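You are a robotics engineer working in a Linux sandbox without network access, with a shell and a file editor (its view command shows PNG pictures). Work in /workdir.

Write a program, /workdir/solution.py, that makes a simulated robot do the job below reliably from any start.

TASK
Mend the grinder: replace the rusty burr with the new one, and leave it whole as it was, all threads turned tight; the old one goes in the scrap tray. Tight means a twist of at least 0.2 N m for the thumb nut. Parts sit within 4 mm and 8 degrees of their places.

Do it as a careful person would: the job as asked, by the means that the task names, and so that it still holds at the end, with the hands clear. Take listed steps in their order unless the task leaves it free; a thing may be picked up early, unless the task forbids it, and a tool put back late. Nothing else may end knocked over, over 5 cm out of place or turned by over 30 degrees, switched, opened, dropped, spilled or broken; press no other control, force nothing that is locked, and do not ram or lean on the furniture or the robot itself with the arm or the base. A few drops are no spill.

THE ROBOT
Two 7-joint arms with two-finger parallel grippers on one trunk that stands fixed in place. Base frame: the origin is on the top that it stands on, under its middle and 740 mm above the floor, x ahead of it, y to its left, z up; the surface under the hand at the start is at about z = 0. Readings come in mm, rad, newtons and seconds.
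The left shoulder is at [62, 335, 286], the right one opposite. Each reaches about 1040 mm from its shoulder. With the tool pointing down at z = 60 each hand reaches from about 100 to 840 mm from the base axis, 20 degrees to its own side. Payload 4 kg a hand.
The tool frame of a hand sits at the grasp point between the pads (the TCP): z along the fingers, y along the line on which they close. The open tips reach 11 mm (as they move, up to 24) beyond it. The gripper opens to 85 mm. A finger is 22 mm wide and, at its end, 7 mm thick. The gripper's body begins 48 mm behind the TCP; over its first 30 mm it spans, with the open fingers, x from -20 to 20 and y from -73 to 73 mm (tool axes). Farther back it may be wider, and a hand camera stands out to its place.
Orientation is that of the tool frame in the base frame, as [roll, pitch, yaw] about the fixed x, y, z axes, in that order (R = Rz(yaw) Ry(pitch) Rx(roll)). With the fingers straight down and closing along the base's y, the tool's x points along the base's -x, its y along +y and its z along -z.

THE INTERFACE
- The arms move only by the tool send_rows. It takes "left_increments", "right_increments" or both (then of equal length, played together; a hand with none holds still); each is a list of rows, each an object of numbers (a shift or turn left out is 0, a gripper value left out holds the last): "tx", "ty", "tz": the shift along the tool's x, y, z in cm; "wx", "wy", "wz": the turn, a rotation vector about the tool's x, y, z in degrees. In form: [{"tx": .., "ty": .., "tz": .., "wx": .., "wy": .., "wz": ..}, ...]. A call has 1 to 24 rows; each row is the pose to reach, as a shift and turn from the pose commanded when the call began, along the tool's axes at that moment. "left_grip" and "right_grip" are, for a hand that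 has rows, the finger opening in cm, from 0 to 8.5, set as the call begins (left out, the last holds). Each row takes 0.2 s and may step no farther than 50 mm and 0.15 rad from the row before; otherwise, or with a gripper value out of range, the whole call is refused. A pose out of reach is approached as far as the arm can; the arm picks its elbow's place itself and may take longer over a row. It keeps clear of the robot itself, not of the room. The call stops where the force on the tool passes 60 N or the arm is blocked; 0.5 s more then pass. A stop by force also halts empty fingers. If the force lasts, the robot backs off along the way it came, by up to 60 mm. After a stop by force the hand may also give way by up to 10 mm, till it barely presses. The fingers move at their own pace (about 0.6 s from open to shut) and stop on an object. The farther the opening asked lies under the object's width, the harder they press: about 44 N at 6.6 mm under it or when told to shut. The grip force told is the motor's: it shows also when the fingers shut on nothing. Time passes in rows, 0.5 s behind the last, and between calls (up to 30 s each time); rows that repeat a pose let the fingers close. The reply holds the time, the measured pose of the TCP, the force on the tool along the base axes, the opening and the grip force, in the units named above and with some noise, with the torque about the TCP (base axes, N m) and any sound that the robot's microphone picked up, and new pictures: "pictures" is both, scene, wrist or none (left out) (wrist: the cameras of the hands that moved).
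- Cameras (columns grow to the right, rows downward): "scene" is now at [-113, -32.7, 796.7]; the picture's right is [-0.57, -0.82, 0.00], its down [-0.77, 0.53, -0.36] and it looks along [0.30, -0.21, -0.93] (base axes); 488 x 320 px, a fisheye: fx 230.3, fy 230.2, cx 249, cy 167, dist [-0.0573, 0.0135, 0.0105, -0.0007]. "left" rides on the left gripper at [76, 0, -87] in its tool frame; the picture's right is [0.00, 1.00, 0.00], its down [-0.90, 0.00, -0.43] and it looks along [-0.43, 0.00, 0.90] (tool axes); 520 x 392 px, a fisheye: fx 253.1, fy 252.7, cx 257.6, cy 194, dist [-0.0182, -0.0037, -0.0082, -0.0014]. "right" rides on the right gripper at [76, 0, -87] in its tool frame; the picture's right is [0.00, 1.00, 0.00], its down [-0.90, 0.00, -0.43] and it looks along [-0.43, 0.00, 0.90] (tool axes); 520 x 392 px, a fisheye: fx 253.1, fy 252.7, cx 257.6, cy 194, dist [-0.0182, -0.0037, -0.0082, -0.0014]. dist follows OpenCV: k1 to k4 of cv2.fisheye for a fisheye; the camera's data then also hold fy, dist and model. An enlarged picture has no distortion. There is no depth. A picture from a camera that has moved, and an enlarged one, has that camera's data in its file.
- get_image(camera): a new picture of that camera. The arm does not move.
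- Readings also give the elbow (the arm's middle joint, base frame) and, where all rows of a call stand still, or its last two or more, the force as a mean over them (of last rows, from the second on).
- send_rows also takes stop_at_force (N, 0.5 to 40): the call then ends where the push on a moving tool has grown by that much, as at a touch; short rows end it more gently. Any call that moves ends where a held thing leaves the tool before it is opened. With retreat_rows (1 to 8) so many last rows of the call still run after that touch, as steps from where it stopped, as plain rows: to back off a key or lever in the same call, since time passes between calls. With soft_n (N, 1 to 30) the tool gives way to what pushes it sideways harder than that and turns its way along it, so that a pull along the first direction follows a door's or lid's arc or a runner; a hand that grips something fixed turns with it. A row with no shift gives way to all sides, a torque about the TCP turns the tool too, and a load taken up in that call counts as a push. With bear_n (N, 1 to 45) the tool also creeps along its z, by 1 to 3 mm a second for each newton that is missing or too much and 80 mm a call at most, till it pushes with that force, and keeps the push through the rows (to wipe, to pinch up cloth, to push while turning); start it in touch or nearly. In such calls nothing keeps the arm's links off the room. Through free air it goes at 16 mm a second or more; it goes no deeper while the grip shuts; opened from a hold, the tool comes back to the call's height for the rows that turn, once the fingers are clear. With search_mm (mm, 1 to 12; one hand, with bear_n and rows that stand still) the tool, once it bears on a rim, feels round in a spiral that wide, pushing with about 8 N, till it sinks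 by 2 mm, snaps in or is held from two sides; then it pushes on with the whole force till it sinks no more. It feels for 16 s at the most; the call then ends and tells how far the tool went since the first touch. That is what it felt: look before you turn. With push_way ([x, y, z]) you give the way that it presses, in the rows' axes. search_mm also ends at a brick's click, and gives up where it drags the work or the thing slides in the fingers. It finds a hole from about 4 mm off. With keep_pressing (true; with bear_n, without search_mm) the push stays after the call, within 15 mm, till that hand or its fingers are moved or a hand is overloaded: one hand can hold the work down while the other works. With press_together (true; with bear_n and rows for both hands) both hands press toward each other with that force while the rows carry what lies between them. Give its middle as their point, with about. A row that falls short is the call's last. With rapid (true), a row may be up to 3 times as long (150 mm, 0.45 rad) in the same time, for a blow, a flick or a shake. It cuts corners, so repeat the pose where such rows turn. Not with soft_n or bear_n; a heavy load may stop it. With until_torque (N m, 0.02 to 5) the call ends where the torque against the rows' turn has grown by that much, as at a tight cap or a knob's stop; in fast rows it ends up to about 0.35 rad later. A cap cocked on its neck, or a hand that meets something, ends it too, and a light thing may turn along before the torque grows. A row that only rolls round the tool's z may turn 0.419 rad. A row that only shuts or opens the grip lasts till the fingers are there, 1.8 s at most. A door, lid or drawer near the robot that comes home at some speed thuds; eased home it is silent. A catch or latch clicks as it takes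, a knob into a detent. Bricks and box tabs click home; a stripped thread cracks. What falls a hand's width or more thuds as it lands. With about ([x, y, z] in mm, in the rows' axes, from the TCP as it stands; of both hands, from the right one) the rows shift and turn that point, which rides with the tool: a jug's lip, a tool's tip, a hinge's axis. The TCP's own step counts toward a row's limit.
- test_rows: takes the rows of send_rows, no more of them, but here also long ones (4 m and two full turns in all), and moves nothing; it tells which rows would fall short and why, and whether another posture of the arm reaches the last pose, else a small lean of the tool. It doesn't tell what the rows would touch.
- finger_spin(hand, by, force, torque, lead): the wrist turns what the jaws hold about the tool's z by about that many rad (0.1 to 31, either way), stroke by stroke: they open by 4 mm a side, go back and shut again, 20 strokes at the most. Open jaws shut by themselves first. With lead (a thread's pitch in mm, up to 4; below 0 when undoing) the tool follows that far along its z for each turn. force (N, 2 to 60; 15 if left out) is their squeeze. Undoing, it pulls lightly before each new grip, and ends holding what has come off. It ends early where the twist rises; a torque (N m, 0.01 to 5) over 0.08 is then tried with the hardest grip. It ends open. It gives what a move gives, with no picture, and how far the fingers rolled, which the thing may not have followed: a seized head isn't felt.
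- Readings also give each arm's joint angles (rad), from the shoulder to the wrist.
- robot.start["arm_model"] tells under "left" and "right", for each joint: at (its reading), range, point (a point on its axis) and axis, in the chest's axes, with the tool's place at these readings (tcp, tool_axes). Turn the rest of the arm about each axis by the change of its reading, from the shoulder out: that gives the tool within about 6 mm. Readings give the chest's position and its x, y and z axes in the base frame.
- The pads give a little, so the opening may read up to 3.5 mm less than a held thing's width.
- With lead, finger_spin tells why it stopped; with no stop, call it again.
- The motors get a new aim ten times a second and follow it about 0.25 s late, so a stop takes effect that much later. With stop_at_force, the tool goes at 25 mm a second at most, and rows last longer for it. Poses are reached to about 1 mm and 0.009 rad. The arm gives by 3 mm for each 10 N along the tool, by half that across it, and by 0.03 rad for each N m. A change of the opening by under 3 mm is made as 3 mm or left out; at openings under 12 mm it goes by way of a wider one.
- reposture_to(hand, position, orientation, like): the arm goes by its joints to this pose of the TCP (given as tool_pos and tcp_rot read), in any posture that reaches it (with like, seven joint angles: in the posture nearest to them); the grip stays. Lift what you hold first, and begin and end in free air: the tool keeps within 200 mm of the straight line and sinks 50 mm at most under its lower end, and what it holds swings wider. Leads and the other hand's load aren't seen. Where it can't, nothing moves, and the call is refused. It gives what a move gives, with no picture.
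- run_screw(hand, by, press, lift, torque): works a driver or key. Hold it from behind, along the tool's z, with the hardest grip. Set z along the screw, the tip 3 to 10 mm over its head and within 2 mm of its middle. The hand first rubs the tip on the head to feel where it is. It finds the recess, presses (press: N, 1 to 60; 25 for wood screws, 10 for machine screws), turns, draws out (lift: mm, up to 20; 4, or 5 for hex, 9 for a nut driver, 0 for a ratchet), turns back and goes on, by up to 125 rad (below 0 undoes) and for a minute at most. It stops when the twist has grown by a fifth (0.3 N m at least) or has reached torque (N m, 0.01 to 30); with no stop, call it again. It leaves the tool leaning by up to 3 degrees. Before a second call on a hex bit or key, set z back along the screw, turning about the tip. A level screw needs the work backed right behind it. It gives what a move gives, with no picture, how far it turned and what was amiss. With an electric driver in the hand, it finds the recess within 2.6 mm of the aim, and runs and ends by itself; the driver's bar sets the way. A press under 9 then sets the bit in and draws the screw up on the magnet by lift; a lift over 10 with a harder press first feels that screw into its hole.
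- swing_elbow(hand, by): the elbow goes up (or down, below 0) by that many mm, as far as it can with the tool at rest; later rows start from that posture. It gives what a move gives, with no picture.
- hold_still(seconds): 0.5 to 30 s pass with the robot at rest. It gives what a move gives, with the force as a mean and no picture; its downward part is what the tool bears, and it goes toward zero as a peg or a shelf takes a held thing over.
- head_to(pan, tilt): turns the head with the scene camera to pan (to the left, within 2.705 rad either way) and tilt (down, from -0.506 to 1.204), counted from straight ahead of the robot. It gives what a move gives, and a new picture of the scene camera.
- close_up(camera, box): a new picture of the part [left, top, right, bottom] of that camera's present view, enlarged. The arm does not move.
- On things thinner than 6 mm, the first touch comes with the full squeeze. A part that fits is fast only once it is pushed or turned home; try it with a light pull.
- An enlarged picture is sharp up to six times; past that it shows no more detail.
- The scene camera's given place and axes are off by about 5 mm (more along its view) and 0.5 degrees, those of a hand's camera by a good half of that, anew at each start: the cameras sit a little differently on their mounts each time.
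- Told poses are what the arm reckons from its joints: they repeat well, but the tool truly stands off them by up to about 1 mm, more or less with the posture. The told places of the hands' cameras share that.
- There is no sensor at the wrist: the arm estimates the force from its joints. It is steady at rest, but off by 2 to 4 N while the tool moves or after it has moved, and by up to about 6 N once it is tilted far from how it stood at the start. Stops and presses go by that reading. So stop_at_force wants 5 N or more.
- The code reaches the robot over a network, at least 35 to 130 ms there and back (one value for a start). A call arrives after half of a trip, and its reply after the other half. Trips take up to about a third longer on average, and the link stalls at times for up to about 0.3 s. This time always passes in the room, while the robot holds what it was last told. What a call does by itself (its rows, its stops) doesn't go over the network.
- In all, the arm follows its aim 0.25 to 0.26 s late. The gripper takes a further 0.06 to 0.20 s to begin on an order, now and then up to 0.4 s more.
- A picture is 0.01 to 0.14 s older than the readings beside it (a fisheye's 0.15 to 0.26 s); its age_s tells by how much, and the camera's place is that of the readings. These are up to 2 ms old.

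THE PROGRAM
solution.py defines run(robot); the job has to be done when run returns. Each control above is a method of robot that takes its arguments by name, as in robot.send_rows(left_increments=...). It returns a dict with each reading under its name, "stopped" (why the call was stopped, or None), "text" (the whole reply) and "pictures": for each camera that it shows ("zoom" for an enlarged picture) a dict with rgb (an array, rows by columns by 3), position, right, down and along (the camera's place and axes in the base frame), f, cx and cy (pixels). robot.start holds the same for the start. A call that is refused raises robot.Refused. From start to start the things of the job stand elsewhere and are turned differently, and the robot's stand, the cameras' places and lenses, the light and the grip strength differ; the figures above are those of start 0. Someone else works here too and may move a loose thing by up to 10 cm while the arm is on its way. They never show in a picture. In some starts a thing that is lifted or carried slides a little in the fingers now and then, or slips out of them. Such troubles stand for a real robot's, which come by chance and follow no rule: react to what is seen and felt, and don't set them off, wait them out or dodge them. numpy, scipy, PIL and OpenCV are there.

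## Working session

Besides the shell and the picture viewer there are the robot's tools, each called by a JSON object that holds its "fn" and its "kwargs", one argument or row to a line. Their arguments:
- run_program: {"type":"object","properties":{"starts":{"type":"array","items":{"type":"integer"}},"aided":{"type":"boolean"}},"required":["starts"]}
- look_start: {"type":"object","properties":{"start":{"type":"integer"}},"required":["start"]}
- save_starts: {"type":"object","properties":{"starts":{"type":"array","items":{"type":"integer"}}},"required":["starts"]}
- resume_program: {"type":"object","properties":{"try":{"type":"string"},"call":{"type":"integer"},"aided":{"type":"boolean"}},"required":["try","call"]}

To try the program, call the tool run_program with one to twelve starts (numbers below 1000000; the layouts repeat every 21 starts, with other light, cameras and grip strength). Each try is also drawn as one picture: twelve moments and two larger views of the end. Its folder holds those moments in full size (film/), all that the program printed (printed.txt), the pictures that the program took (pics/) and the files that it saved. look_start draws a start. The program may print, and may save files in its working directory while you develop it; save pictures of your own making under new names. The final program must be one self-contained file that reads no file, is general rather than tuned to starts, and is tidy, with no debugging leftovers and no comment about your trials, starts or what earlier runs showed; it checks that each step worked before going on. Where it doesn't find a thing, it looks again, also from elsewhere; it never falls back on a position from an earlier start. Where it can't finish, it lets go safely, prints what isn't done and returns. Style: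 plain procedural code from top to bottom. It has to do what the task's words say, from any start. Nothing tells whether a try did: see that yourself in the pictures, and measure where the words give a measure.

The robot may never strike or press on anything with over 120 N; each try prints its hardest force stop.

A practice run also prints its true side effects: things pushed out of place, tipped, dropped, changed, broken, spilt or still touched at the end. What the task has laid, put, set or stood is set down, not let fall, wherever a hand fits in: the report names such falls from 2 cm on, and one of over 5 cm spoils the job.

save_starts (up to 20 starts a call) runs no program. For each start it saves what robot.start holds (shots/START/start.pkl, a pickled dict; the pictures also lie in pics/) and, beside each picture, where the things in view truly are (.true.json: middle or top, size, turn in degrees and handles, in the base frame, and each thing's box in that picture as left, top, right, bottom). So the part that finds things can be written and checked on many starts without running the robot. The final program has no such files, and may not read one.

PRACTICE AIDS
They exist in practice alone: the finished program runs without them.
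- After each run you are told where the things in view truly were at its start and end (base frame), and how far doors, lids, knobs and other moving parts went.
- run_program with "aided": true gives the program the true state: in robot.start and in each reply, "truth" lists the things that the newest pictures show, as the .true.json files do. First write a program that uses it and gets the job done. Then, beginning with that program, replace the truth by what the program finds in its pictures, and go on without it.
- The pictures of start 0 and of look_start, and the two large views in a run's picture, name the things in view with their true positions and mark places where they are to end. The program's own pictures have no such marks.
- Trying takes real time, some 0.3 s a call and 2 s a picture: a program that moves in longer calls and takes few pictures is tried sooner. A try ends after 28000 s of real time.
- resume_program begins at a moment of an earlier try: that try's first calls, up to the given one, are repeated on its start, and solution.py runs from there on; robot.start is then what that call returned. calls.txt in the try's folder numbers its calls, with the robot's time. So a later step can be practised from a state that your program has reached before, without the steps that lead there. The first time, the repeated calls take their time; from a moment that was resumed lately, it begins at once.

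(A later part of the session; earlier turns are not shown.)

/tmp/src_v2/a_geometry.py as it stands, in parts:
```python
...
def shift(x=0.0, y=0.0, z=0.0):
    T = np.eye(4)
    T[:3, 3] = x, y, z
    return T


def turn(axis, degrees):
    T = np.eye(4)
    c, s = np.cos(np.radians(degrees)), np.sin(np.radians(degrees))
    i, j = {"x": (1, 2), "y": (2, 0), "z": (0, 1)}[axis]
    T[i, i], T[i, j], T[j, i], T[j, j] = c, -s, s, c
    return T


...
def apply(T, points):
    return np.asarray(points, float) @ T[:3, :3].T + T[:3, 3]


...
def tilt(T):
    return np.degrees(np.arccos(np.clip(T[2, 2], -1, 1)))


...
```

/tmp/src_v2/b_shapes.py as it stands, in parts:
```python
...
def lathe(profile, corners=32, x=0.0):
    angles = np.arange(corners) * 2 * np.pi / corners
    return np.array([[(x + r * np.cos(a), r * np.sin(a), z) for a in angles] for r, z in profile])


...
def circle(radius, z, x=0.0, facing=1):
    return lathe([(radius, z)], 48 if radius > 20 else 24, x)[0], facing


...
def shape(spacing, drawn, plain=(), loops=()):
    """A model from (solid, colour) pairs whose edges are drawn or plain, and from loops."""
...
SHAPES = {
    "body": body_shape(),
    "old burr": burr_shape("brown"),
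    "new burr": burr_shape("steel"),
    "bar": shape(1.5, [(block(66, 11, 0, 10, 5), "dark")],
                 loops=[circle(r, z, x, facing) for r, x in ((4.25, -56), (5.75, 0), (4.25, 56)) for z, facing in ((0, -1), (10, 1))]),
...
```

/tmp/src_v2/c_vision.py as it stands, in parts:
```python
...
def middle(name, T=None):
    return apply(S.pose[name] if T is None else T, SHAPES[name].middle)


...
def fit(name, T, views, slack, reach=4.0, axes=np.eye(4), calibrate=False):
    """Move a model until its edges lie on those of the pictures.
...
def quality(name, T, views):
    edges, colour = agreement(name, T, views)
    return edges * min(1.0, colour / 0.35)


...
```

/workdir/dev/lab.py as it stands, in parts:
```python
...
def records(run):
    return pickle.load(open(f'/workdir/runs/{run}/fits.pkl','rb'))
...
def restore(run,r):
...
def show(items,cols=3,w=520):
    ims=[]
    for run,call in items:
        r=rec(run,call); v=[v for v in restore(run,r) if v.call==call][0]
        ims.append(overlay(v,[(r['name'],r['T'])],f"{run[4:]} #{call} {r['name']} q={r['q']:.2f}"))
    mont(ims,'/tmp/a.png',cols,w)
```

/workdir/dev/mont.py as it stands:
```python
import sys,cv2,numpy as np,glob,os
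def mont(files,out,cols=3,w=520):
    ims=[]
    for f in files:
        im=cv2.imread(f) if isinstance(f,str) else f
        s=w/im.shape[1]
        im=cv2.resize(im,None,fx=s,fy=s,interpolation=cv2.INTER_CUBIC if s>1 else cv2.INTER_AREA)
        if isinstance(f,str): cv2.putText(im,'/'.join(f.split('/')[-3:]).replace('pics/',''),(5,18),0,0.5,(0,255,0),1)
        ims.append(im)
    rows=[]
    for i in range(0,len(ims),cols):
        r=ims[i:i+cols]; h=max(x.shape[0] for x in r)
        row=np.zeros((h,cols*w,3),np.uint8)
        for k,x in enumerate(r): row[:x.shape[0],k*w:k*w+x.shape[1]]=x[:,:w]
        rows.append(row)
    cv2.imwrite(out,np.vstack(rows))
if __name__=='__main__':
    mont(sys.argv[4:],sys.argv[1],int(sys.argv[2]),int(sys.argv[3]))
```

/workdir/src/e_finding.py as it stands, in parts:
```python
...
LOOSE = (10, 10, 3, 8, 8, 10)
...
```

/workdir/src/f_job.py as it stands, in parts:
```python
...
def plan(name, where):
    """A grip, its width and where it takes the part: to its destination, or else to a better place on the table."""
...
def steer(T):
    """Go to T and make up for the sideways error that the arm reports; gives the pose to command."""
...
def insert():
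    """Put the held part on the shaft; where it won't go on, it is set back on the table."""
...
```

{"fn": "run_program", "kwargs": {
  "starts": [0,1,2,4,5,6,8,10],
  "aided": true
}}

```text
start 0: the program ran to its end; ended at 874 s after 598 calls; force stops 0; side effects: none; picture: runs/021_start0/film.png
truly, at the start (base frame, mm): coffee grinder middle [257.0, 125.0, 88.0], turned -97.0 degrees; new burr middle [398.0, 189.0, 24.0], turned 90.0 degrees; bridge bar middle [260.0, 124.0, 148.0], turned -97.0 degrees; grinder crank middle [255.0, 83.0, 174.0], turned -97.0 degrees; thumb nut middle [260.0, 124.0, 173.0], turned -97.0 degrees; rusty burr middle [260.0, 124.0, 118.0], turned -97.0 degrees; scrap top [319.0, -162.0, 4.0], turned -68.0 degrees; leaflet middle [572.0, -44.0, 133.0], turned -82.0 degrees; scrap tray middle [319.0, -162.0, 13.0], turned -68.0 degrees
truly, at the end (base frame, mm): coffee grinder middle [257.0, 126.0, 88.0], turned -97.0 degrees; new burr middle [260.0, 125.0, 118.0], turned 69.0 degrees; bridge bar middle [259.0, 125.0, 148.0], turned -97.0 degrees; grinder crank middle [254.0, 84.0, 173.0], turned -97.0 degrees; thumb nut middle [260.0, 125.0, 173.0], turned 131.0 degrees; rusty burr middle [319.0, -163.0, 28.0], turned -113.0 degrees; scrap top [319.0, -162.0, 4.0], turned -68.0 degrees; scrap tray middle [319.0, -162.0, 13.0], turned -68.0 degrees
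Done: the new burr is in, the nut is tight and the rusty burr is in the tray.

start 1: the program ran to its end; ended at 634 s after 582 calls; force stops 0; side effects: none; picture: runs/021_start1/film.png
truly, at the start (base frame, mm): coffee grinder middle [293.0, -6.0, 88.0], turned 57.0 degrees; new burr middle [404.0, -174.0, 24.0], turned 126.0 degrees; bridge bar middle [290.0, -4.0, 148.0], turned 57.0 degrees; grinder crank middle [313.0, 31.0, 174.0], turned 57.0 degrees; thumb nut middle [290.0, -4.0, 173.0], turned 57.0 degrees; rusty burr middle [290.0, -4.0, 118.0], turned 57.0 degrees; scrap top [552.0, 92.0, 4.0], turned 11.0 degrees; leaflet middle [575.0, 270.0, 133.0], turned -1.0 degrees; scrap tray middle [552.0, 92.0, 13.0], turned 11.0 degrees
truly, at the end (base frame, mm): coffee grinder middle [293.0, -7.0, 88.0], turned 57.0 degrees; new burr middle [291.0, -5.0, 118.0], turned 120.0 degrees; bridge bar middle [290.0, -5.0, 148.0], turned 57.0 degrees; grinder crank middle [513.0, -160.0, 21.0], turned 173.0 degrees; thumb nut middle [191.0, -120.0, 12.0], turned -82.0 degrees; rusty burr middle [552.0, 92.0, 28.0], turned 92.0 degrees; scrap top [552.0, 92.0, 4.0], turned 11.0 degrees
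The grinder is not mended: the crank could not be found.

start 2: the program ran to its end; ended at 497 s after 346 calls; force stops 0; side effects: none; picture: runs/021_start2/film.png
truly, at the start (base frame, mm): coffee grinder middle [201.0, 109.0, 88.0], turned -85.0 degrees; new burr middle [356.0, 65.0, 24.0], turned 107.0 degrees; bridge bar middle [204.0, 109.0, 148.0], turned -85.0 degrees; grinder crank middle [208.0, 67.0, 174.0], turned -85.0 degrees; thumb nut middle [204.0, 109.0, 173.0], turned -85.0 degrees; rusty burr middle [204.0, 109.0, 118.0], turned -85.0 degrees; scrap top [352.0, -128.0, 4.0], turned -176.0 degrees; scrap tray middle [352.0, -128.0, 13.0], turned -176.0 degrees; leaflet middle [623.0, 19.0, 133.0], turned -80.0 degrees
truly, at the end (base frame, mm): coffee grinder middle [201.0, 109.0, 88.0], turned -85.0 degrees; new burr middle [204.0, 109.0, 118.0], turned 98.0 degrees; bridge bar middle [204.0, 109.0, 148.0], turned -86.0 degrees; grinder crank middle [208.0, 68.0, 174.0], turned -85.0 degrees; thumb nut middle [284.0, 118.0, 12.0], turned 131.0 degrees; rusty burr middle [352.0, -128.0, 28.0], turned -87.0 degrees; scrap top [352.0, -128.0, 4.0], turned -176.0 degrees
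The grinder is not mended: the nut could not be brought to the shaft.

start 4: the program ran to its end; ended at 753 s after 574 calls; force stops 0; side effects: none; picture: runs/021_start4/film.png
truly, at the start (base frame, mm): coffee grinder middle [245.0, 115.0, 88.0], turned -81.0 degrees; new burr middle [464.0, 155.0, 24.0], turned -59.0 degrees; bridge bar middle [248.0, 116.0, 148.0], turned -81.0 degrees; grinder crank middle [255.0, 74.0, 174.0], turned -81.0 degrees; thumb nut middle [248.0, 116.0, 173.0], turned -81.0 degrees; rusty burr middle [248.0, 116.0, 118.0], turned -81.0 degrees; scrap top [448.0, 9.0, 4.0], turned 89.0 degrees; scrap tray middle [448.0, 9.0, 13.0], turned 89.0 degrees; leaflet middle [652.0, -109.0, 133.0], turned -98.0 degrees
truly, at the end (base frame, mm): coffee grinder middle [245.0, 115.0, 88.0], turned -81.0 degrees; new burr middle [249.0, 115.0, 118.0], turned -81.0 degrees; bridge bar middle [248.0, 115.0, 148.0], turned -81.0 degrees; grinder crank middle [432.0, 200.0, 21.0], turned 150.0 degrees; thumb nut middle [190.0, -44.0, 12.0], turned 125.0 degrees; rusty burr middle [449.0, 8.0, 28.0], turned -77.0 degrees; scrap top [448.0, 9.0, 4.0], turned 89.0 degrees
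The grinder is not mended: the crank could not be brought to the shaft.

start 5: the program ran to its end; ended at 659 s after 451 calls; force stops 0; side effects: none; picture: runs/021_start5/film.png
truly, at the start (base frame, mm): coffee grinder middle [320.0, 172.0, 88.0], turned -43.0 degrees; new burr middle [134.0, 21.0, 24.0], turned -26.0 degrees; bridge bar middle [322.0, 175.0, 148.0], turned -43.0 degrees; grinder crank middle [353.0, 146.0, 174.0], turned -43.0 degrees; thumb nut middle [322.0, 175.0, 173.0], turned -43.0 degrees; rusty burr middle [322.0, 175.0, 118.0], turned -43.0 degrees; scrap top [360.0, -219.0, 4.0], turned -74.0 degrees; leaflet middle [674.0, -103.0, 133.0], turned -86.0 degrees; scrap tray middle [360.0, -219.0, 13.0], turned -74.0 degrees
truly, at the end (base frame, mm): coffee grinder middle [319.0, 172.0, 88.0], turned -43.0 degrees; new burr middle [321.0, 175.0, 118.0], turned -69.0 degrees; bridge bar middle [321.0, 174.0, 148.0], turned -43.0 degrees; grinder crank middle [352.0, 146.0, 173.0], turned -43.0 degrees; thumb nut middle [321.0, 175.0, 173.0], turned 157.0 degrees; rusty burr middle [362.0, -221.0, 28.0], turned -134.0 degrees; scrap top [360.0, -219.0, 4.0], turned -74.0 degrees; scrap tray middle [360.0, -219.0, 13.0], turned -74.0 degrees
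Done: the new burr is in, the nut is tight and the rusty burr is in the tray.

start 6: the program ran to its end; ended at 751 s after 491 calls; force stops 0; side effects: none; picture: runs/021_start6/film.png
truly, at the start (base frame, mm): coffee grinder middle [425.0, 228.0, 88.0], turned -106.0 degrees; new burr middle [212.0, 50.0, 24.0], turned -119.0 degrees; bridge bar middle [428.0, 227.0, 148.0], turned -106.0 degrees; grinder crank middle [417.0, 186.0, 174.0], turned -106.0 degrees; thumb nut middle [428.0, 227.0, 173.0], turned -106.0 degrees; rusty burr middle [428.0, 227.0, 118.0], turned -106.0 degrees; scrap top [273.0, -202.0, 4.0], turned -67.0 degrees; scrap tray middle [273.0, -202.0, 13.0], turned -67.0 degrees; leaflet middle [674.0, -112.0, 133.0], turned -91.0 degrees
truly, at the end (base frame, mm): coffee grinder middle [427.0, 228.0, 88.0], turned -104.0 degrees; new burr middle [431.0, 228.0, 118.0], turned -62.0 degrees; bridge bar middle [431.0, 228.0, 148.0], turned -104.0 degrees; grinder crank middle [420.0, 187.0, 173.0], turned -104.0 degrees; thumb nut middle [430.0, 227.0, 173.0], turned 92.0 degrees; rusty burr middle [275.0, -202.0, 28.0], turned -135.0 degrees; scrap top [273.0, -202.0, 4.0], turned -67.0 degrees; scrap tray middle [273.0, -202.0, 13.0], turned -67.0 degrees
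Done: the new burr is in, the nut is tight and the rusty burr is in the tray.

start 8: the program ran to its end; ended at 593 s after 384 calls; force stops 0; side effects: none; picture: runs/021_start8/film.png
truly, at the start (base frame, mm): coffee grinder middle [305.0, 162.0, 88.0], turned -77.0 degrees; new burr middle [286.0, -31.0, 24.0], turned -17.0 degrees; bridge bar middle [308.0, 163.0, 148.0], turned -77.0 degrees; grinder crank middle [318.0, 122.0, 174.0], turned -77.0 degrees; thumb nut middle [308.0, 163.0, 173.0], turned -77.0 degrees; rusty burr middle [308.0, 163.0, 118.0], turned -77.0 degrees; scrap top [285.0, -158.0, 4.0], turned 99.0 degrees; leaflet middle [598.0, -159.0, 133.0], turned -86.0 degrees; scrap tray middle [285.0, -158.0, 13.0], turned 99.0 degrees
truly, at the end (base frame, mm): coffee grinder middle [305.0, 162.0, 88.0], turned -77.0 degrees; new burr middle [309.0, 163.0, 118.0], turned -9.0 degrees; bridge bar middle [309.0, 163.0, 148.0], turned -77.0 degrees; grinder crank middle [318.0, 122.0, 173.0], turned -76.0 degrees; thumb nut middle [308.0, 163.0, 173.0], turned 24.0 degrees; rusty burr middle [287.0, -158.0, 28.0], turned -106.0 degrees; scrap top [285.0, -158.0, 4.0], turned 99.0 degrees
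Done: the new burr is in, the nut is tight and the rusty burr is in the tray.

start 10: the program ran to its end; ended at 385 s after 278 calls; force stops 0; side effects: none; picture: runs/021_start10/film.png
truly, at the start (base frame, mm): coffee grinder middle [302.0, 198.0, 88.0], turned -82.0 degrees; new burr middle [158.0, 64.0, 24.0], turned -76.0 degrees; bridge bar middle [305.0, 199.0, 148.0], turned -82.0 degrees; grinder crank middle [311.0, 157.0, 174.0], turned -82.0 degrees; thumb nut middle [305.0, 199.0, 173.0], turned -82.0 degrees; rusty burr middle [305.0, 199.0, 118.0], turned -82.0 degrees; scrap top [304.0, -161.0, 4.0], turned -84.0 degrees; leaflet middle [506.0, -1.0, 133.0], turned -89.0 degrees; scrap tray middle [304.0, -161.0, 13.0], turned -84.0 degrees
truly, at the end (base frame, mm): coffee grinder middle [302.0, 198.0, 88.0], turned -82.0 degrees; new burr middle [305.0, 199.0, 118.0], turned -16.0 degrees; bridge bar middle [218.0, 310.0, 5.0], turned -43.0 degrees; grinder crank middle [456.0, 335.0, 13.0], turned -51.0 degrees; thumb nut middle [310.0, 21.0, 12.0], turned 137.0 degrees; rusty burr middle [306.0, -161.0, 28.0], turned -117.0 degrees; scrap top [304.0, -161.0, 4.0], turned -84.0 degrees
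The grinder is not mended: the bar could not be brought to the shaft.
```

```bash
cd /workdir && cat > dev/odd.sh <<'E'
#!/bin/sh
# unusual events of runs
for d in "$@"; do echo "== $d $(grep -c unreachable $d/log.txt) unreach, $(grep -c 'steer()' $d/log.txt) steers, $(grep -c reposture $d/log.txt) repost, $(tail -1 $d/log.txt)"
grep -E "CHAOS|FOUND|-> False|-> None|dig_out|Traceback|Error|plan.*(lean [1-9][0-9]|w(39|24|18|10|9|23) |shaft. -> table)|\* send_rows" $d/log.txt | grep -vE "changed by as much|^.*insert.. -> False|feel False" | sed -E 's/; the commanded.*//; s/send_rows//; s/ +/ /g; s/^ *[0-9.]+ //; s/F \[[^]]*\] //; s/stopped in row (.*) \(left hand\):/r\1/; s/ grip \[.*//; s/(FOUND.*rel \[[^]]*\]) \[[^]]*\]/\1/; s/\.0([],])/\1/g' | cut -c1-130 | head -${N:-14}; done
E
N=34 dev/odd.sh runs/021_*
```

```text
== runs/021_start0 3 unreach, 4 steers, 4 repost,  873.6 #598  cpu 77
#193 CHAOS drop new burr from [137, 63, 19]
#195 pick(new burr,22) -> False w=0.0
#204 FOUND new burr rel [137, 63, 24] h1 t0.0 [true d[-0, -0.4, 0] h97 t0]
#215 CHAOS drop new burr from [137, 63, 30]
#226 FOUND new burr rel [136, 63, 24] h-3 t0.0 [true d[-0.3, 0.3, 0] h105 t0]
#238 CHAOS drop new burr from [135, 63, 59]
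#249 FOUND new burr rel [138, 61, 24] h-10 t0.0 [true d[-0.8, -0.3, 0] h90 t0]
#288 * [310.5, 320.3, 162.9] w 0.0 ['r4 the held thing left the tool
#297 FOUND bar rel [74, 208, 5] h-61 t0.0 [true d[0.4, -0.5, -0] h-60 t0]
#309 CHAOS drop bar from [74, 208, 59]
#320 FOUND bar rel [17, 178, 5] h-59 t0.0 [true d[-0, 0.5, -0] h-58 t180]
#324 plan(bar,shaft) -> table w22 lean 0 twist -45
#377 * [211.5, -5.3, 61.6] w 0.0 ['r1 the held thing left the tool
#389 FOUND crank rel [-46, -172, 13] h-113 t81.0 [true d[-0.2, 0.2, -1.5] h-129 t80]
#391 plan(crank,shaft) -> table w24 lean 6 twist 32
#422 FOUND crank rel [145, 239, 21] h-27 t0.0 [true d[-0.6, -0.6, -0.5] h-27 t0]
#434 * [352.1, 257, 223.4] w 0.0 ['heard: thud', 'r11 the held thing left the tool
#446 FOUND crank rel [130, 166, 13] h-42 t81.2 [true d[-0.8, 0.4, -0.9] h-59 t80]
#448 plan(crank,shaft) -> table w24 lean 6 twist 41
#459 see_held() -> False in hand [-29.72, -82.99, 23.52] tilt 75.1
#477 FOUND crank rel [159, 264, 21] h-47 t0.0 [true d[-0.2, -0.4, -0.5] h-46 t0]
== runs/021_start1 126 unreach, 2 steers, 0 repost,  633.7 #582  cpu 80
#247 CHAOS drop crank from [-145, 88, 300]
#248 * [155.8, 73.3, 398.7] w 28.4 ['heard: thud']
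#260 FOUND crank rel [-228, -50, 21] h49 t0.0 [true d[-0.8, 0.8, -0.5] h50 t0]
#262 plan(crank,shaft) -> table w24 lean 15 twist 59
#293 * [447.2, -139.8, 195] w 0.0 ['r5 the held thing left the tool
#304 FOUND crank rel [135, -148, 21] h111 t0.0 [true d[-0.6, -0.1, -0.5] h112 t0]
#316 CHAOS drop crank from [150, -188, 147]
#317 * [415.4, -164.3, 223.7] w 28.4 ['heard: thud']
#329 * [426.5, -193.3, 339.2] w 84.8 ['left hand out of reach, approached as far as the arm can: row 3 (row 3: joint 6 at its end 
#331 * [426.5, -193.2, 339.6] w 84.8 ['left hand out of reach, approached as far as the arm can: row 1 (row 1: joint 6 at its end 
#342 * [497.3, -59.6, 420.7] w 84.8 ['left hand out of reach, approached as far as the arm can: row 16 (row 16: joint 6 at its end
#356 * [426.5, -195.2, 339.5] w 84.8 ['left hand out of reach, approached as far as the arm can: row 3 (row 3: joint 4, 6 at its e
#410 * [347.1, -209.4, 337.6] w 84.8 ['stops so far: 1', 'stopped in row 8 (right hand): the arm was blocked (hand on the other ar
#412 * [489.5, 300.9, 322.8] w 84.8 ['stops so far: 1']
#414 * [500.1, 29.6, 339.4] w 84.8 ['stops so far: 1']
#439 * [395.8, -178.1, 184] w 84.8 ['stops so far: 1']
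#440 FOUND crank rel [148, -231, 13] h112 t79.6 [true d[-2.7, 0.8, 3.4] h112 t80]
#442 plan(crank,shaft) -> table w24 lean 5 twist -102
#443 * [396.1, -178.2, 184.3] w 40.3 ['stops so far: 1']
#444 * [410.2, -201.1, 96.9] w 40.3 ['stops so far: 1']
#446 * [410.1, -201, 96.7] w 37.6 ['stops so far: 1']
#447 * [410.7, -201.6, 60.5] w 37.6 ['stops so far: 1']
#448 * [411.3, -201.6, 29.6] w 37.6 ['stops so far: 1']
#449 * [411.3, -201.6, 30.1] w 24.1 ['stops so far: 1']
#450 * [410.8, -201.9, 49.1] w 24.1 ['stops so far: 1']
#450 CHAOS drop crank from [180, -264, 29]
#451 * [411.2, -202.1, 61.2] w 30.4 ['stops so far: 1']
#452 * [411.2, -202, 60.9] w 0.0 ['stops so far: 1']
#452 pick(crank,24) -> False w=0.0
#454 * [411.2, -202, 60.9] w 85.1 ['stops so far: 1']
#465 * [410.8, -201.8, 353.2] w 85.1 ['left hand out of reach, approached as far as the arm can: row 10 (row 10: joint 4, 6 at its
#490 * [405.3, -183.3, 185.7] w 85.1 ['stops so far: 1']
#491 FOUND crank rel [146, -233, 13] h133 t80.1 [true d[-1.6, -0.8, -2] h117 t80]
#500 plan(crank,shaft) -> table w24 lean 10 twist -96
== runs/021_start10 8 unreach, 1 steers, 1 repost,  385.1 #278  cpu 33
#135 CHAOS drop crank from [138, 174, 14]
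#151 FOUND crank rel [151, 136, 13] h-59 t76.2 [true d[-0.1, -0.1, 0.5] h-51 t80]
#205 CHAOS drop new burr from [-148, -134, 30]
#219 FOUND new burr rel [-143, -137, 24] h-1 t0.0 [true d[-0.1, 1.1, 0] h-73 t0]
#237 CHAOS drop new burr from [1, 0, 179]
#238 * [304.6, 197.9, 224.7] w 27.9 ['heard: thud']
#246 FOUND new burr rel [0, 0, 118] h-78 t0.3 [true d[0, -0.7, -0.1] h-16 t0]
#258 CHAOS drop bar from [-18, 200, 175]
#259 * [311.1, 339.9, 223.9] w 28.8 ['heard: thud']
#276 FOUND bar rel [-87, 111, 5] h-43 t0.0 [true d[0.1, -1.1, -0] h-43 t0]
#277 plan(bar,shaft) -> None
#277 dig_out(bar,shaft)
== runs/021_start2 0 unreach, 3 steers, 2 repost,  497.0 #346  cpu 41
#225 * [309.2, 320.8, 158.5] w 0.0 ['r4 the held thing left the tool
#234 FOUND bar rel [106, 211, 5] h-31 t0.0 [true d[1.1, 1, -0] h-30 t0]
#297 CHAOS drop nut from [124, 52, 198]
#345 FOUND nut rel [79, 9, 12] h-139 t89.9 [true d[1.2, -0.1, 0.9] h131 t90]
#345 plan(nut,shaft) -> None
#345 dig_out(nut,shaft)
== runs/021_start4 0 unreach, 2 steers, 2 repost,  752.5 #574  cpu 83
#109 * [190.7, -39.9, 170.3] w 0.0 ['heard: thud', 'r9 the held thing left the tool
#118 FOUND nut rel [-58, -159, 12] h-85 t0.0 [true d[0.3, -0.5, -0.5] h125 t0]
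#132 * [321.1, 198.7, 213.8] w 0.0 ['heard: thud', 'r5 the held thing left the tool
#143 FOUND crank rel [253, 3, 13] h15 t99.7 [true d[-4.7, 31.3, -7.3] h-173 t80]
#157 CHAOS drop bar from [122, 185, 131]
#158 * [370.7, 299.6, 70.1] w 28.8 ['heard: thud']
#168 FOUND bar rel [125, 182, 5] h-38 t0.0 [true d[0.8, -0.2, -0] h-37 t0]
#229 CHAOS drop bar from [117, 153, 198]
#230 * [326.5, 192.5, 222.6] w 28.8 ['heard: thud']
#240 FOUND bar rel [190, 179, 5] h-33 t0.0 [true d[-0.3, -0.1, 0] h-33 t0]
#268 plan(crank,shaft) -> table w24 lean 5 twist -57
#277 pick(crank,24) -> False w=36.7
#279 plan(crank,shaft) -> table w24 lean 5 twist -57
#288 pick(crank,24) -> False w=36.7
#290 plan(crank,shaft) -> table w24 lean 9 twist -57
#299 pick(crank,24) -> False w=36.7
#301 plan(crank,shaft) -> table w9 lean 10 twist 31
#331 FOUND crank rel [223, 203, 21] h-163 t0.0 [true d[-0.7, 0, -0.5] h-163 t0]
#334 plan(crank,shaft) -> table w22 lean 0 twist 18
#342 CHAOS drop crank from [262, 215, 23]
#344 pick(crank,22) -> False w=0.0
#378 FOUND crank rel [224, 219, 13] h-179 t81.0 [true d[0.4, -0.7, -0.9] h-161 t80]
#380 plan(crank,shaft) -> table w24 lean 6 twist 110
#409 FOUND crank rel [212, 191, 21] h151 t0.0 [true d[-0.3, -0.3, -0.5] h151 t0]
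#412 plan(crank,shaft) -> table w22 lean 0 twist -22
#423 CHAOS drop crank from [212, 55, 46]
#437 FOUND crank rel [190, 70, 21] h141 t0.0 [true d[-0.3, 0.4, -0.5] h140 t0]
#440 plan(crank,shaft) -> table w22 lean 0 twist -16
#459 plan(crank,shaft) -> table w22 lean 0 twist -15
#478 plan(crank,shaft) -> table w22 lean 0 twist -13
#497 plan(crank,shaft) -> table w22 lean 0 twist -12
#516 plan(crank,shaft) -> table w22 lean 0 twist -11
#524 * [466.3, 175.2, 48.7] w 0.0 ['r7 the held thing left the tool
#524 pick(crank,22) -> False w=0.0
== runs/021_start5 10 unreach, 4 steers, 3 repost,  658.7 #451  cpu 47
#112 CHAOS drop nut from [128, 86, 72]
#123 FOUND nut rel [128, 88, 12] h-34 t0.0 [true d[1.3, -0.2, -0.5] h-155 t0]
#182 CHAOS drop old burr from [-1, -2, 188]
#191 FOUND old burr rel [-1, 2, 118] h-41 t1.2 [true d[0.6, -1.5, -0] h-41 t0]
#223 * [362.2, -221.2, 133.4] w 40.8 ['left hand out of reach, approached as far as the arm can: row 1 (row 1: the arm would meet 
#223 pick(new burr,22) -> False w=40.8
#265 CHAOS drop bar from [1, 1, 201]
#274 FOUND bar rel [-0, 1, 148] h-42 t0.0 [true d[0.3, -0.7, -0.2] h-42 t0]
#312 CHAOS drop nut from [130, 87, 150]
#313 * [424.7, 233.2, 229.5] w 32.0 ['heard: thud']
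#323 FOUND nut rel [166, 90, 12] h-4 t90.0 [true d[1.2, -0.8, 1.2] h-95 t90]
#325 plan(nut,shaft) -> table w25 lean 30 twist 5
#350 FOUND nut rel [156, 188, 12] h-32 t0.0 [true d[0.8, 0.2, -0.5] h-153 t0]
== runs/021_start6 0 unreach, 6 steers, 2 repost,  750.5 #491  cpu 65
#172 CHAOS drop old burr from [-1, 0, 121]
#174 pick(old burr,22) -> False w=5.8
#181 FOUND old burr rel [-1, -0, 118] h-94 t0.3 [true d[1.1, -0.3, 1.3] h-96 t0]
#223 FOUND new burr rel [-184, -226, 24] h0 t0.0 [true d[0.4, 0.6, -0] h-114 t0]
#223 pick(new burr,22) -> False w=85.3
#288 CHAOS drop crank from [-28, -145, 117]
#289 * [400.7, 84.7, 226] w 28.4 ['heard: thud']
#301 FOUND crank rel [-35, -120, 21] h-104 t0.0 [true d[-0.1, -0.2, -0.5] h-104 t0]
#303 plan(crank,shaft) -> table w24 lean 0 twist 11
#313 CHAOS drop crank from [-61, -109, 371]
#314 * [311.6, 21.7, 365.5] w 28.8 ['heard: thud']
#330 FOUND crank rel [-171, -196, 13] h-142 t79.6 [true d[-0.3, 0.4, -0.9] h-129 t80]
#332 plan(crank,shaft) -> table w24 lean 20 twist 26
#361 FOUND crank rel [-167, -196, 21] h-117 t0.0 [true d[0.2, -0.7, -0.5] h-117 t0]
== runs/021_start8 0 unreach, 4 steers, 3 repost,  593.3 #384  cpu 43
#110 pick(nut,25) -> False w=0.0
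#117 FOUND nut rel [-1, -1, 179] h-73 t0.2 [true d[0.9, 0.1, 1] h166 t0]
```

```bash
cd /workdir && python3 - <<'E'
exec(open('dev/lab.py').read())
def last(run,name,before):
    return [r['views'][0]['call'] for r in records(run) if r['name']==name and r['views'][0]['call']<=before][-1]
show([('021_start10',last('021_start10','bar',277)),('021_start2',last('021_start2','nut',345)),('021_start4',last('021_start4','crank',143)),('021_start4',last('021_start4','crank',277)),('021_start0',389),('021_start0',459)])
E
sed -n '/#297 /,$p' runs/021_start2/log.txt | cut -c1-150 | grep -v "q=0.00"| head -30; sed -n '/#132 /,/#143 /p' runs/021_start4/log.txt | cut -c1-150; sed -n '/#100 /,/#117 /p' runs/021_start8/log.txt | cut -c1-170
```

```text
 424.9 #297      CHAOS drop nut from [124.0, 52.0, 198.0]
 427.3 #299      lose(nut) -> [256.0, 122.0, 198.0]
 427.3 #299    insert() -> False
 427.3 #299    search(nut)
 430.2 #301      search_shaft(nut)
 432.0 #305        fit body left[304, 305] q=0.69 e=0.69 c=0.90 [204.6, 109.0, -0.0] h-86 t0.0 [true d[3.6, 0.0, -0.0] h-85 t0]
 449.6 #319      fit nut left[319] q=0.67 e=0.67 c=0.78 [282.1, 115.9, 12.3] h41 t87.9 [true d[6.8, 5.4, 0.8] h131 t90]
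 454.6 #322      fit nut left[322] q=0.45 e=0.45 c=0.82 [282.0, 115.7, 11.7] h-138 t89.7 [true d[6.7, 5.1, -0.2] h131 t90]
 454.6 #322      overview()
 466.0 #331      fit nut left[331] q=0.57 e=0.57 c=0.95 [292.9, 124.4, 11.5] h-138 t85.2 [true d[0.2, -1.0, 0.4] h131 t90]
 473.7 #336      fit nut left[336] q=0.48 e=0.48 c=0.93 [292.1, 124.8, 9.9] h-99 t86.0 [true d[-0.5, -0.8, -1.4] h131 t90]
 482.0 #341      fit nut left[341] q=0.71 e=0.71 c=0.94 [293.3, 125.0, 13.0] h-139 t89.7 [true d[0.6, -0.5, 1.1] h131 t90]
 491.0 #345      fit nut left[345] q=0.58 e=0.58 c=1.00 [293.9, 125.4, 12.9] h-139 t89.9 [true d[1.2, -0.1, 0.9] h131 t90]
 491.0 #345    FOUND nut rel [79.0, 9.0, 12.0] [293.9, 125.4, 12.9] h-139 t89.9 [true d[1.2, -0.1, 0.9] h131 t90]
 491.0 #345    plan(nut,shaft) -> None
 491.0 #345    dig_out(nut,shaft)
 497.0 #346  cpu 41
 218.2 #132      * send_rows [321.1, 198.7, 213.8] F [1.1, -1.4, -3.0] w 0.0 ['heard: thud', 'stopped in row 5 (left hand): the held thing left the to
 218.2 #132      lose(crank) -> [320.0, 200.0, 188.0]
 218.2 #132    search(crank)
 223.9 #138      fit crank left[138] q=0.64 e=0.64 c=0.87 [541.6, 137.8, 9.9] h96 t90.1 [true d[-3.8, 34.1, -6.5] h-173 t80]
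 223.9 #139      fit crank left[139] q=0.29 e=0.29 c=0.43 [401.0, 11.8, 9.6] h163 t91.3 [true d[-79.5, -148.2, -0.7] h-173 t80]
 223.9 #140      fit crank left[140] q=0.32 e=0.32 c=0.41 [401.0, -1.1, 5.7] h-172 t91.5 [true d[-79.0, -77.8, -0.9] h-173 t80]
 232.7 #143      fit crank left[143] q=0.73 e=0.73 c=0.97 [540.6, 135.0, 10.0] h15 t99.7 [true d[-4.7, 31.3, -7.3] h-173 t80]
 167.2 #100  plan(nut,table) -> table w25 lean 0 twist -6 grip [-0.0, 0.0, 26.7]
 173.7 #104    fit body left[103, 104] q=0.61 e=0.61 c=0.73 [308.7, 162.4, -0.0] h-76 t0.0 [true d[3.7, 0.4, -0.0] h-77 t0]
 173.7 #105    fit nut left[105] q=0.75 e=0.75 c=0.89 [309.2, 162.5, 168.7] h-86 t0.1 [true d[0.1, -0.5, 1.2] h154 t0]
 182.0 #110    * send_rows [309.3, 162.2, 215.0] F [-0.2, 1.7, 5.7] w 0.0 ["stopped in row 5 (left hand): the force on the tool changed by as much as was asked; the comma
 182.0 #110    lose(nut) -> [310.0, 162.0, 189.0]
 182.0 #110  pick(nut,25) -> False w=0.0
 182.0 #110  search(nut)
 185.3 #112    search_shaft(nut)
 186.8 #116      fit body left[115, 116] q=0.61 e=0.61 c=0.57 [308.9, 162.6, -0.0] h-76 t0.0 [true d[3.9, 0.6, -0.0] h-77 t0]
 186.8 #117      fit nut left[117] q=0.70 e=0.70 c=0.93 [308.8, 162.1, 168.5] h-73 t0.2 [true d[0.9, 0.1, 1.0] h166 t0]
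```

View /tmp/a.png

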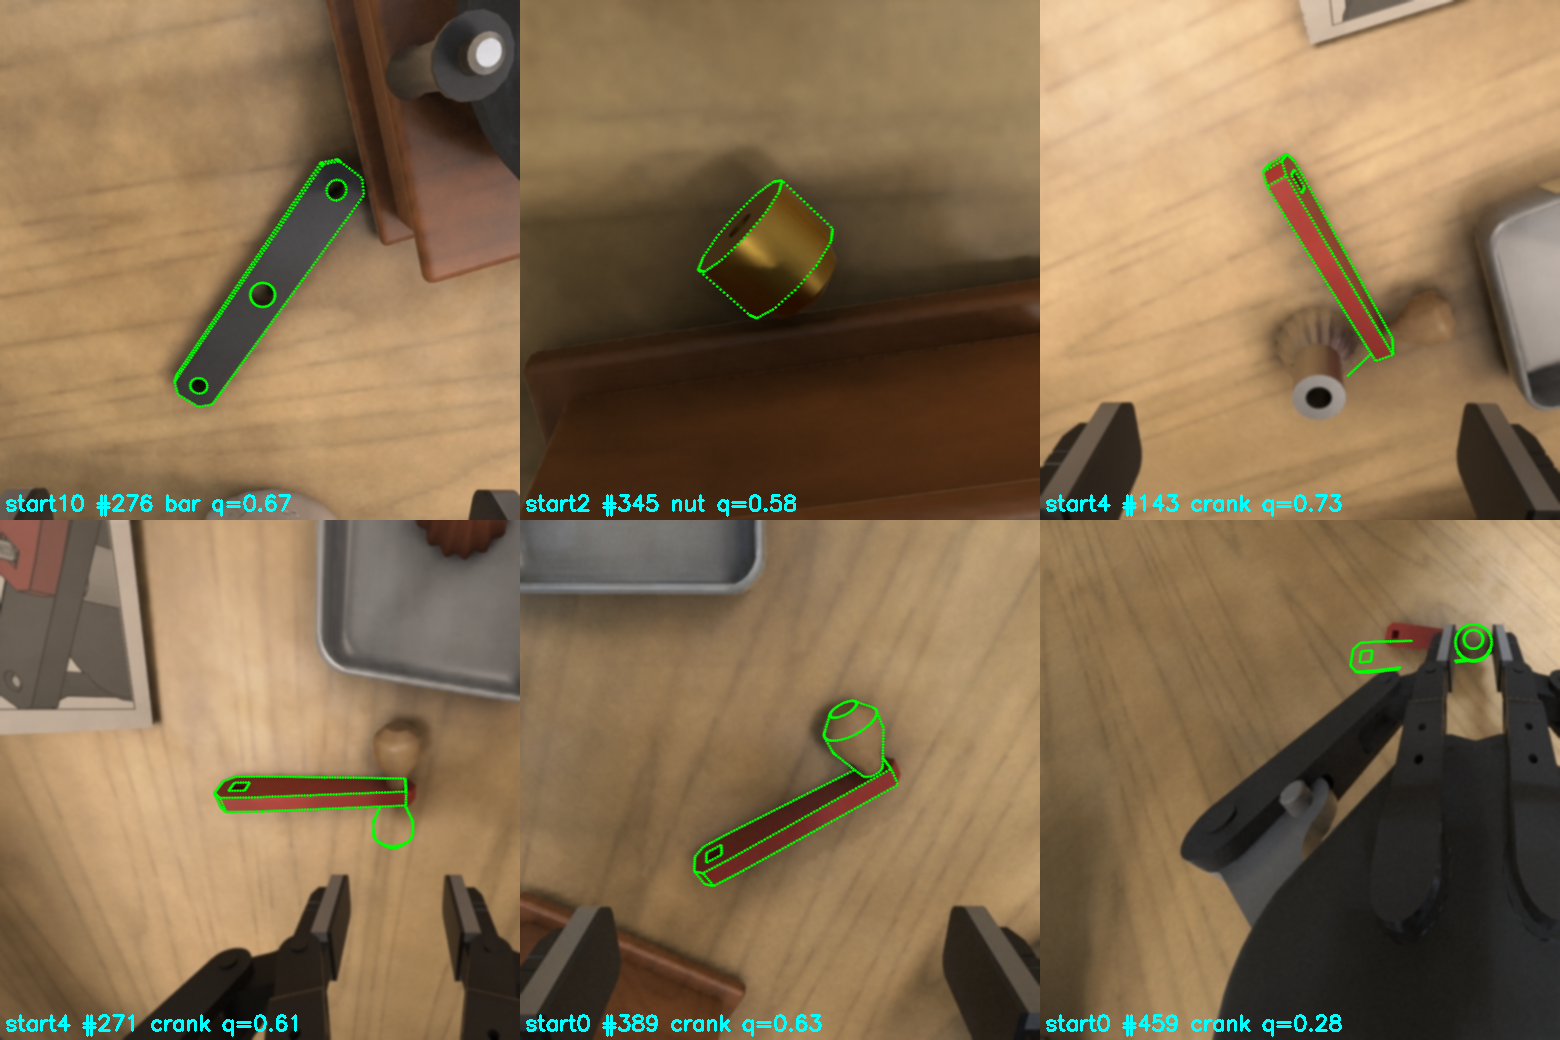

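```bash
cd /workdir && cat > dev/ed.py <<'E'
D='/workdir/src/d_motion.py'; F='/workdir/src/f_job.py'; E_='/workdir/src/e_finding.py'; C='/workdir/src/c_vision.py'; B='/workdir/src/b_shapes.py'; A='/workdir/src/a_geometry.py'
def sub(path, old, new, count=1):
    s=open(path).read()
    assert s.count(old)>=1, (path, old[:60])
    open(path,'w').write(s.replace(old,new,count))
def between(path, start, end, new):
    s=open(path).read()
    i=s.index(start); j=s.index(end,i)
    open(path,'w').write(s[:i]+new+s[j:])
E
python3 - <<'E'
exec(open('dev/lab.py').read())
# rest poses of the crank
c=SHAPES['crank'].corners
for R in (turn('x',80)@turn('z',2.8),turn('x',80)@turn('z',-2.8),turn('x',-80)@turn('z',2.8),turn('x',-80)@turn('z',-2.8),turn('x',180)@turn('y',-20),turn('x',180)@turn('y',20)):
    z=apply(R,c)[:,2]; print(np.round(tilt(R),1), np.round(c[z<z.min()+0.25],0).tolist())
old=SHAPES['nut']
variants={'old':old,
 'drawn':shape(1.0,[(lathe([(13,0),(13,15)],12),'brass'),(lathe([(11,15),(8.7,20),(4,22.3),(0.1,23)],24),'brass')],loops=[circle(3,0,facing=-1)]),
 'drawn2':shape(1.0,[(lathe([(13,0),(13,15)],12),'brass'),(lathe([(11,15),(9,20),(0.1,23)],24),'brass')],loops=[circle(3,0,facing=-1)])}
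res={k:[] for k in variants}
for run in ('020_start0','021_start2','021_start5','020_start3'):
    for r in records(run):
        if r['name']!='nut' or r['q']<0.4 or len(r['views'])>1: continue
        t=r['truth'].get('thumb nut')
        views=restore(run,r); T=r['T']; line=f"{run} {views[0].call} {views[0].camera[0]} t{tilt(T):.0f} held={r['held'] is not None} err{norm(middle('nut',T)-t['centre']):.0f}"
        for k,m in variants.items():
            SHAPES['nut']=m
            P=fit('nut',T,views,LOOSE,1.5); line+=f" | {k} {quality('nut',P,views):.2f}"
            if 60<tilt(T)<120:
                P=fit('nut',T@shift(z=15)@turn('x',180),views,LOOSE,1.5); line+=f" flip {quality('nut',P,views):.2f}"
        SHAPES['nut']=old
        if tilt(T)>10 or run=='020_start3': print(line)
E
```

```text
80.0 [[-6.0, -11.0, 0.0]]
80.0 [[8.0, -11.0, 0.0], [90.0, -7.0, 0.0], [83.0, -12.0, 26.0]]
80.0 [[90.0, 7.0, 0.0], [8.0, 11.0, 0.0], [83.0, 12.0, 26.0]]
80.0 [[-6.0, 11.0, 0.0]]
160.0 [[89.0, 0.0, 41.0], [89.0, 2.0, 41.0], [89.0, -2.0, 41.0]]
160.0 [[-11.0, 6.0, 9.0], [-11.0, -6.0, 9.0], [77.0, 2.0, 41.0], [77.0, 0.0, 41.0], [77.0, -2.0, 41.0]]
020_start0 279 l t90 held=False err1 | old 0.59 flip 0.55 | drawn 0.60 flip 0.34 | drawn2 0.59 flip 0.35
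020_start0 284 l t90 held=False err1 | old 0.68 flip 0.61 | drawn 0.69 flip 0.39 | drawn2 0.65 flip 0.43
020_start0 289 l t90 held=False err1 | old 0.74 flip 0.68 | drawn 0.72 flip 0.48 | drawn2 0.74 flip 0.46
020_start0 300 l t90 held=False err1 | old 0.66 flip 0.55 | drawn 0.53 flip 0.33 | drawn2 0.51 flip 0.39
020_start0 321 l t90 held=False err0 | old 0.49 flip 0.49 | drawn 0.54 flip 0.37 | drawn2 0.52 flip 0.38
020_start0 326 l t90 held=False err0 | old 0.58 flip 0.55 | drawn 0.58 flip 0.36 | drawn2 0.56 flip 0.40
020_start0 331 l t90 held=False err1 | old 0.67 flip 0.67 | drawn 0.67 flip 0.39 | drawn2 0.51 flip 0.39
020_start0 339 l t39 held=True err2 | old 0.72 | drawn 0.73 | drawn2 0.71
020_start0 352 l t153 held=False err0 | old 0.73 | drawn 0.74 | drawn2 0.74
020_start0 355 l t153 held=False err0 | old 0.88 | drawn 0.88 | drawn2 0.88
020_start0 360 l t153 held=False err1 | old 0.75 | drawn 0.76 | drawn2 0.76
020_start0 368 l t105 held=True err0 | old 0.82 flip 0.45 | drawn 0.83 flip 0.44 | drawn2 0.83 flip 0.43
020_start0 379 l t90 held=False err1 | old 0.66 flip 0.46 | drawn 0.69 flip 0.41 | drawn2 0.67 flip 0.40
020_start0 382 l t90 held=False err1 | old 0.70 flip 0.42 | drawn 0.76 flip 0.39 | drawn2 0.75 flip 0.38
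020_start0 387 l t90 held=False err0 | old 0.67 flip 0.58 | drawn 0.69 flip 0.33 | drawn2 0.55 flip 0.43
020_start0 395 l t39 held=True err1 | old 0.76 | drawn 0.73 | drawn2 0.71
020_start0 408 s t88 held=False err7 | old 0.60 flip 0.50 | drawn 0.53 flip 0.40 | drawn2 0.53 flip 0.40
021_start2 319 l t88 held=False err9 | old 0.66 flip 0.60 | drawn 0.48 flip 0.63 | drawn2 0.48 flip 0.59
021_start2 322 l t90 held=False err8 | old 0.45 flip 0.63 | drawn 0.39 flip 0.66 | drawn2 0.39 flip 0.67
021_start2 331 l t85 held=False err1 | old 0.57 flip 0.54 | drawn 0.65 flip 0.45 | drawn2 0.63 flip 0.45
021_start2 336 l t86 held=False err2 | old 0.60 flip 0.46 | drawn 0.64 flip 0.39 | drawn2 0.65 flip 0.40
021_start2 341 l t90 held=False err1 | old 0.72 flip 0.68 | drawn 0.70 flip 0.41 | drawn2 0.70 flip 0.42
021_start2 345 l t90 held=False err1 | old 0.58 flip 0.46 | drawn 0.63 flip 0.39 | drawn2 0.64 flip 0.40
021_start5 320 l t89 held=False err2 | old 0.74 flip 0.74 | drawn 0.72 flip 0.53 | drawn2 0.64 flip 0.55
021_start5 323 l t90 held=False err2 | old 0.72 flip 0.43 | drawn 0.77 flip 0.40 | drawn2 0.75 flip 0.39
021_start5 328 l t90 held=False err2 | old 0.67 flip 0.60 | drawn 0.67 flip 0.50 | drawn2 0.67 flip 0.50
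021_start5 336 l t30 held=True err1 | old 0.88 | drawn 0.82 | drawn2 0.79
020_start3 49 l t0 held=False err1 | old 0.81 | drawn 0.77 | drawn2 0.81
020_start3 96 l t0 held=False err2 | old 0.86 | drawn 0.84 | drawn2 0.86
020_start3 103 l t0 held=False err1 | old 0.74 | drawn 0.68 | drawn2 0.73
020_start3 111 l t0 held=True err1 | old 0.78 | drawn 0.76 | drawn2 0.78
020_start3 117 l t0 held=False err1 | old 0.65 | drawn 0.60 | drawn2 0.64
020_start3 262 l t0 held=False err1 | old 0.63 | drawn 0.58 | drawn2 0.63
020_start3 272 l t0 held=True err1 | old 0.79 | drawn 0.75 | drawn2 0.79
020_start3 277 l t0 held=True err1 | old 0.74 | drawn 0.71 | drawn2 0.76
020_start3 283 l t0 held=False err1 | old 0.77 | drawn 0.72 | drawn2 0.76
020_start3 288 l t0 held=False err1 | old 0.85 | drawn 0.83 | drawn2 0.86
020_start3 327 l t0 held=False err1 | old 0.79 | drawn 0.76 | drawn2 0.78
020_start3 332 l t0 held=False err1 | old 0.75 | drawn 0.71 | drawn2 0.74
020_start3 341 l t0 held=False err1 | old 0.77 | drawn 0.71 | drawn2 0.76
```

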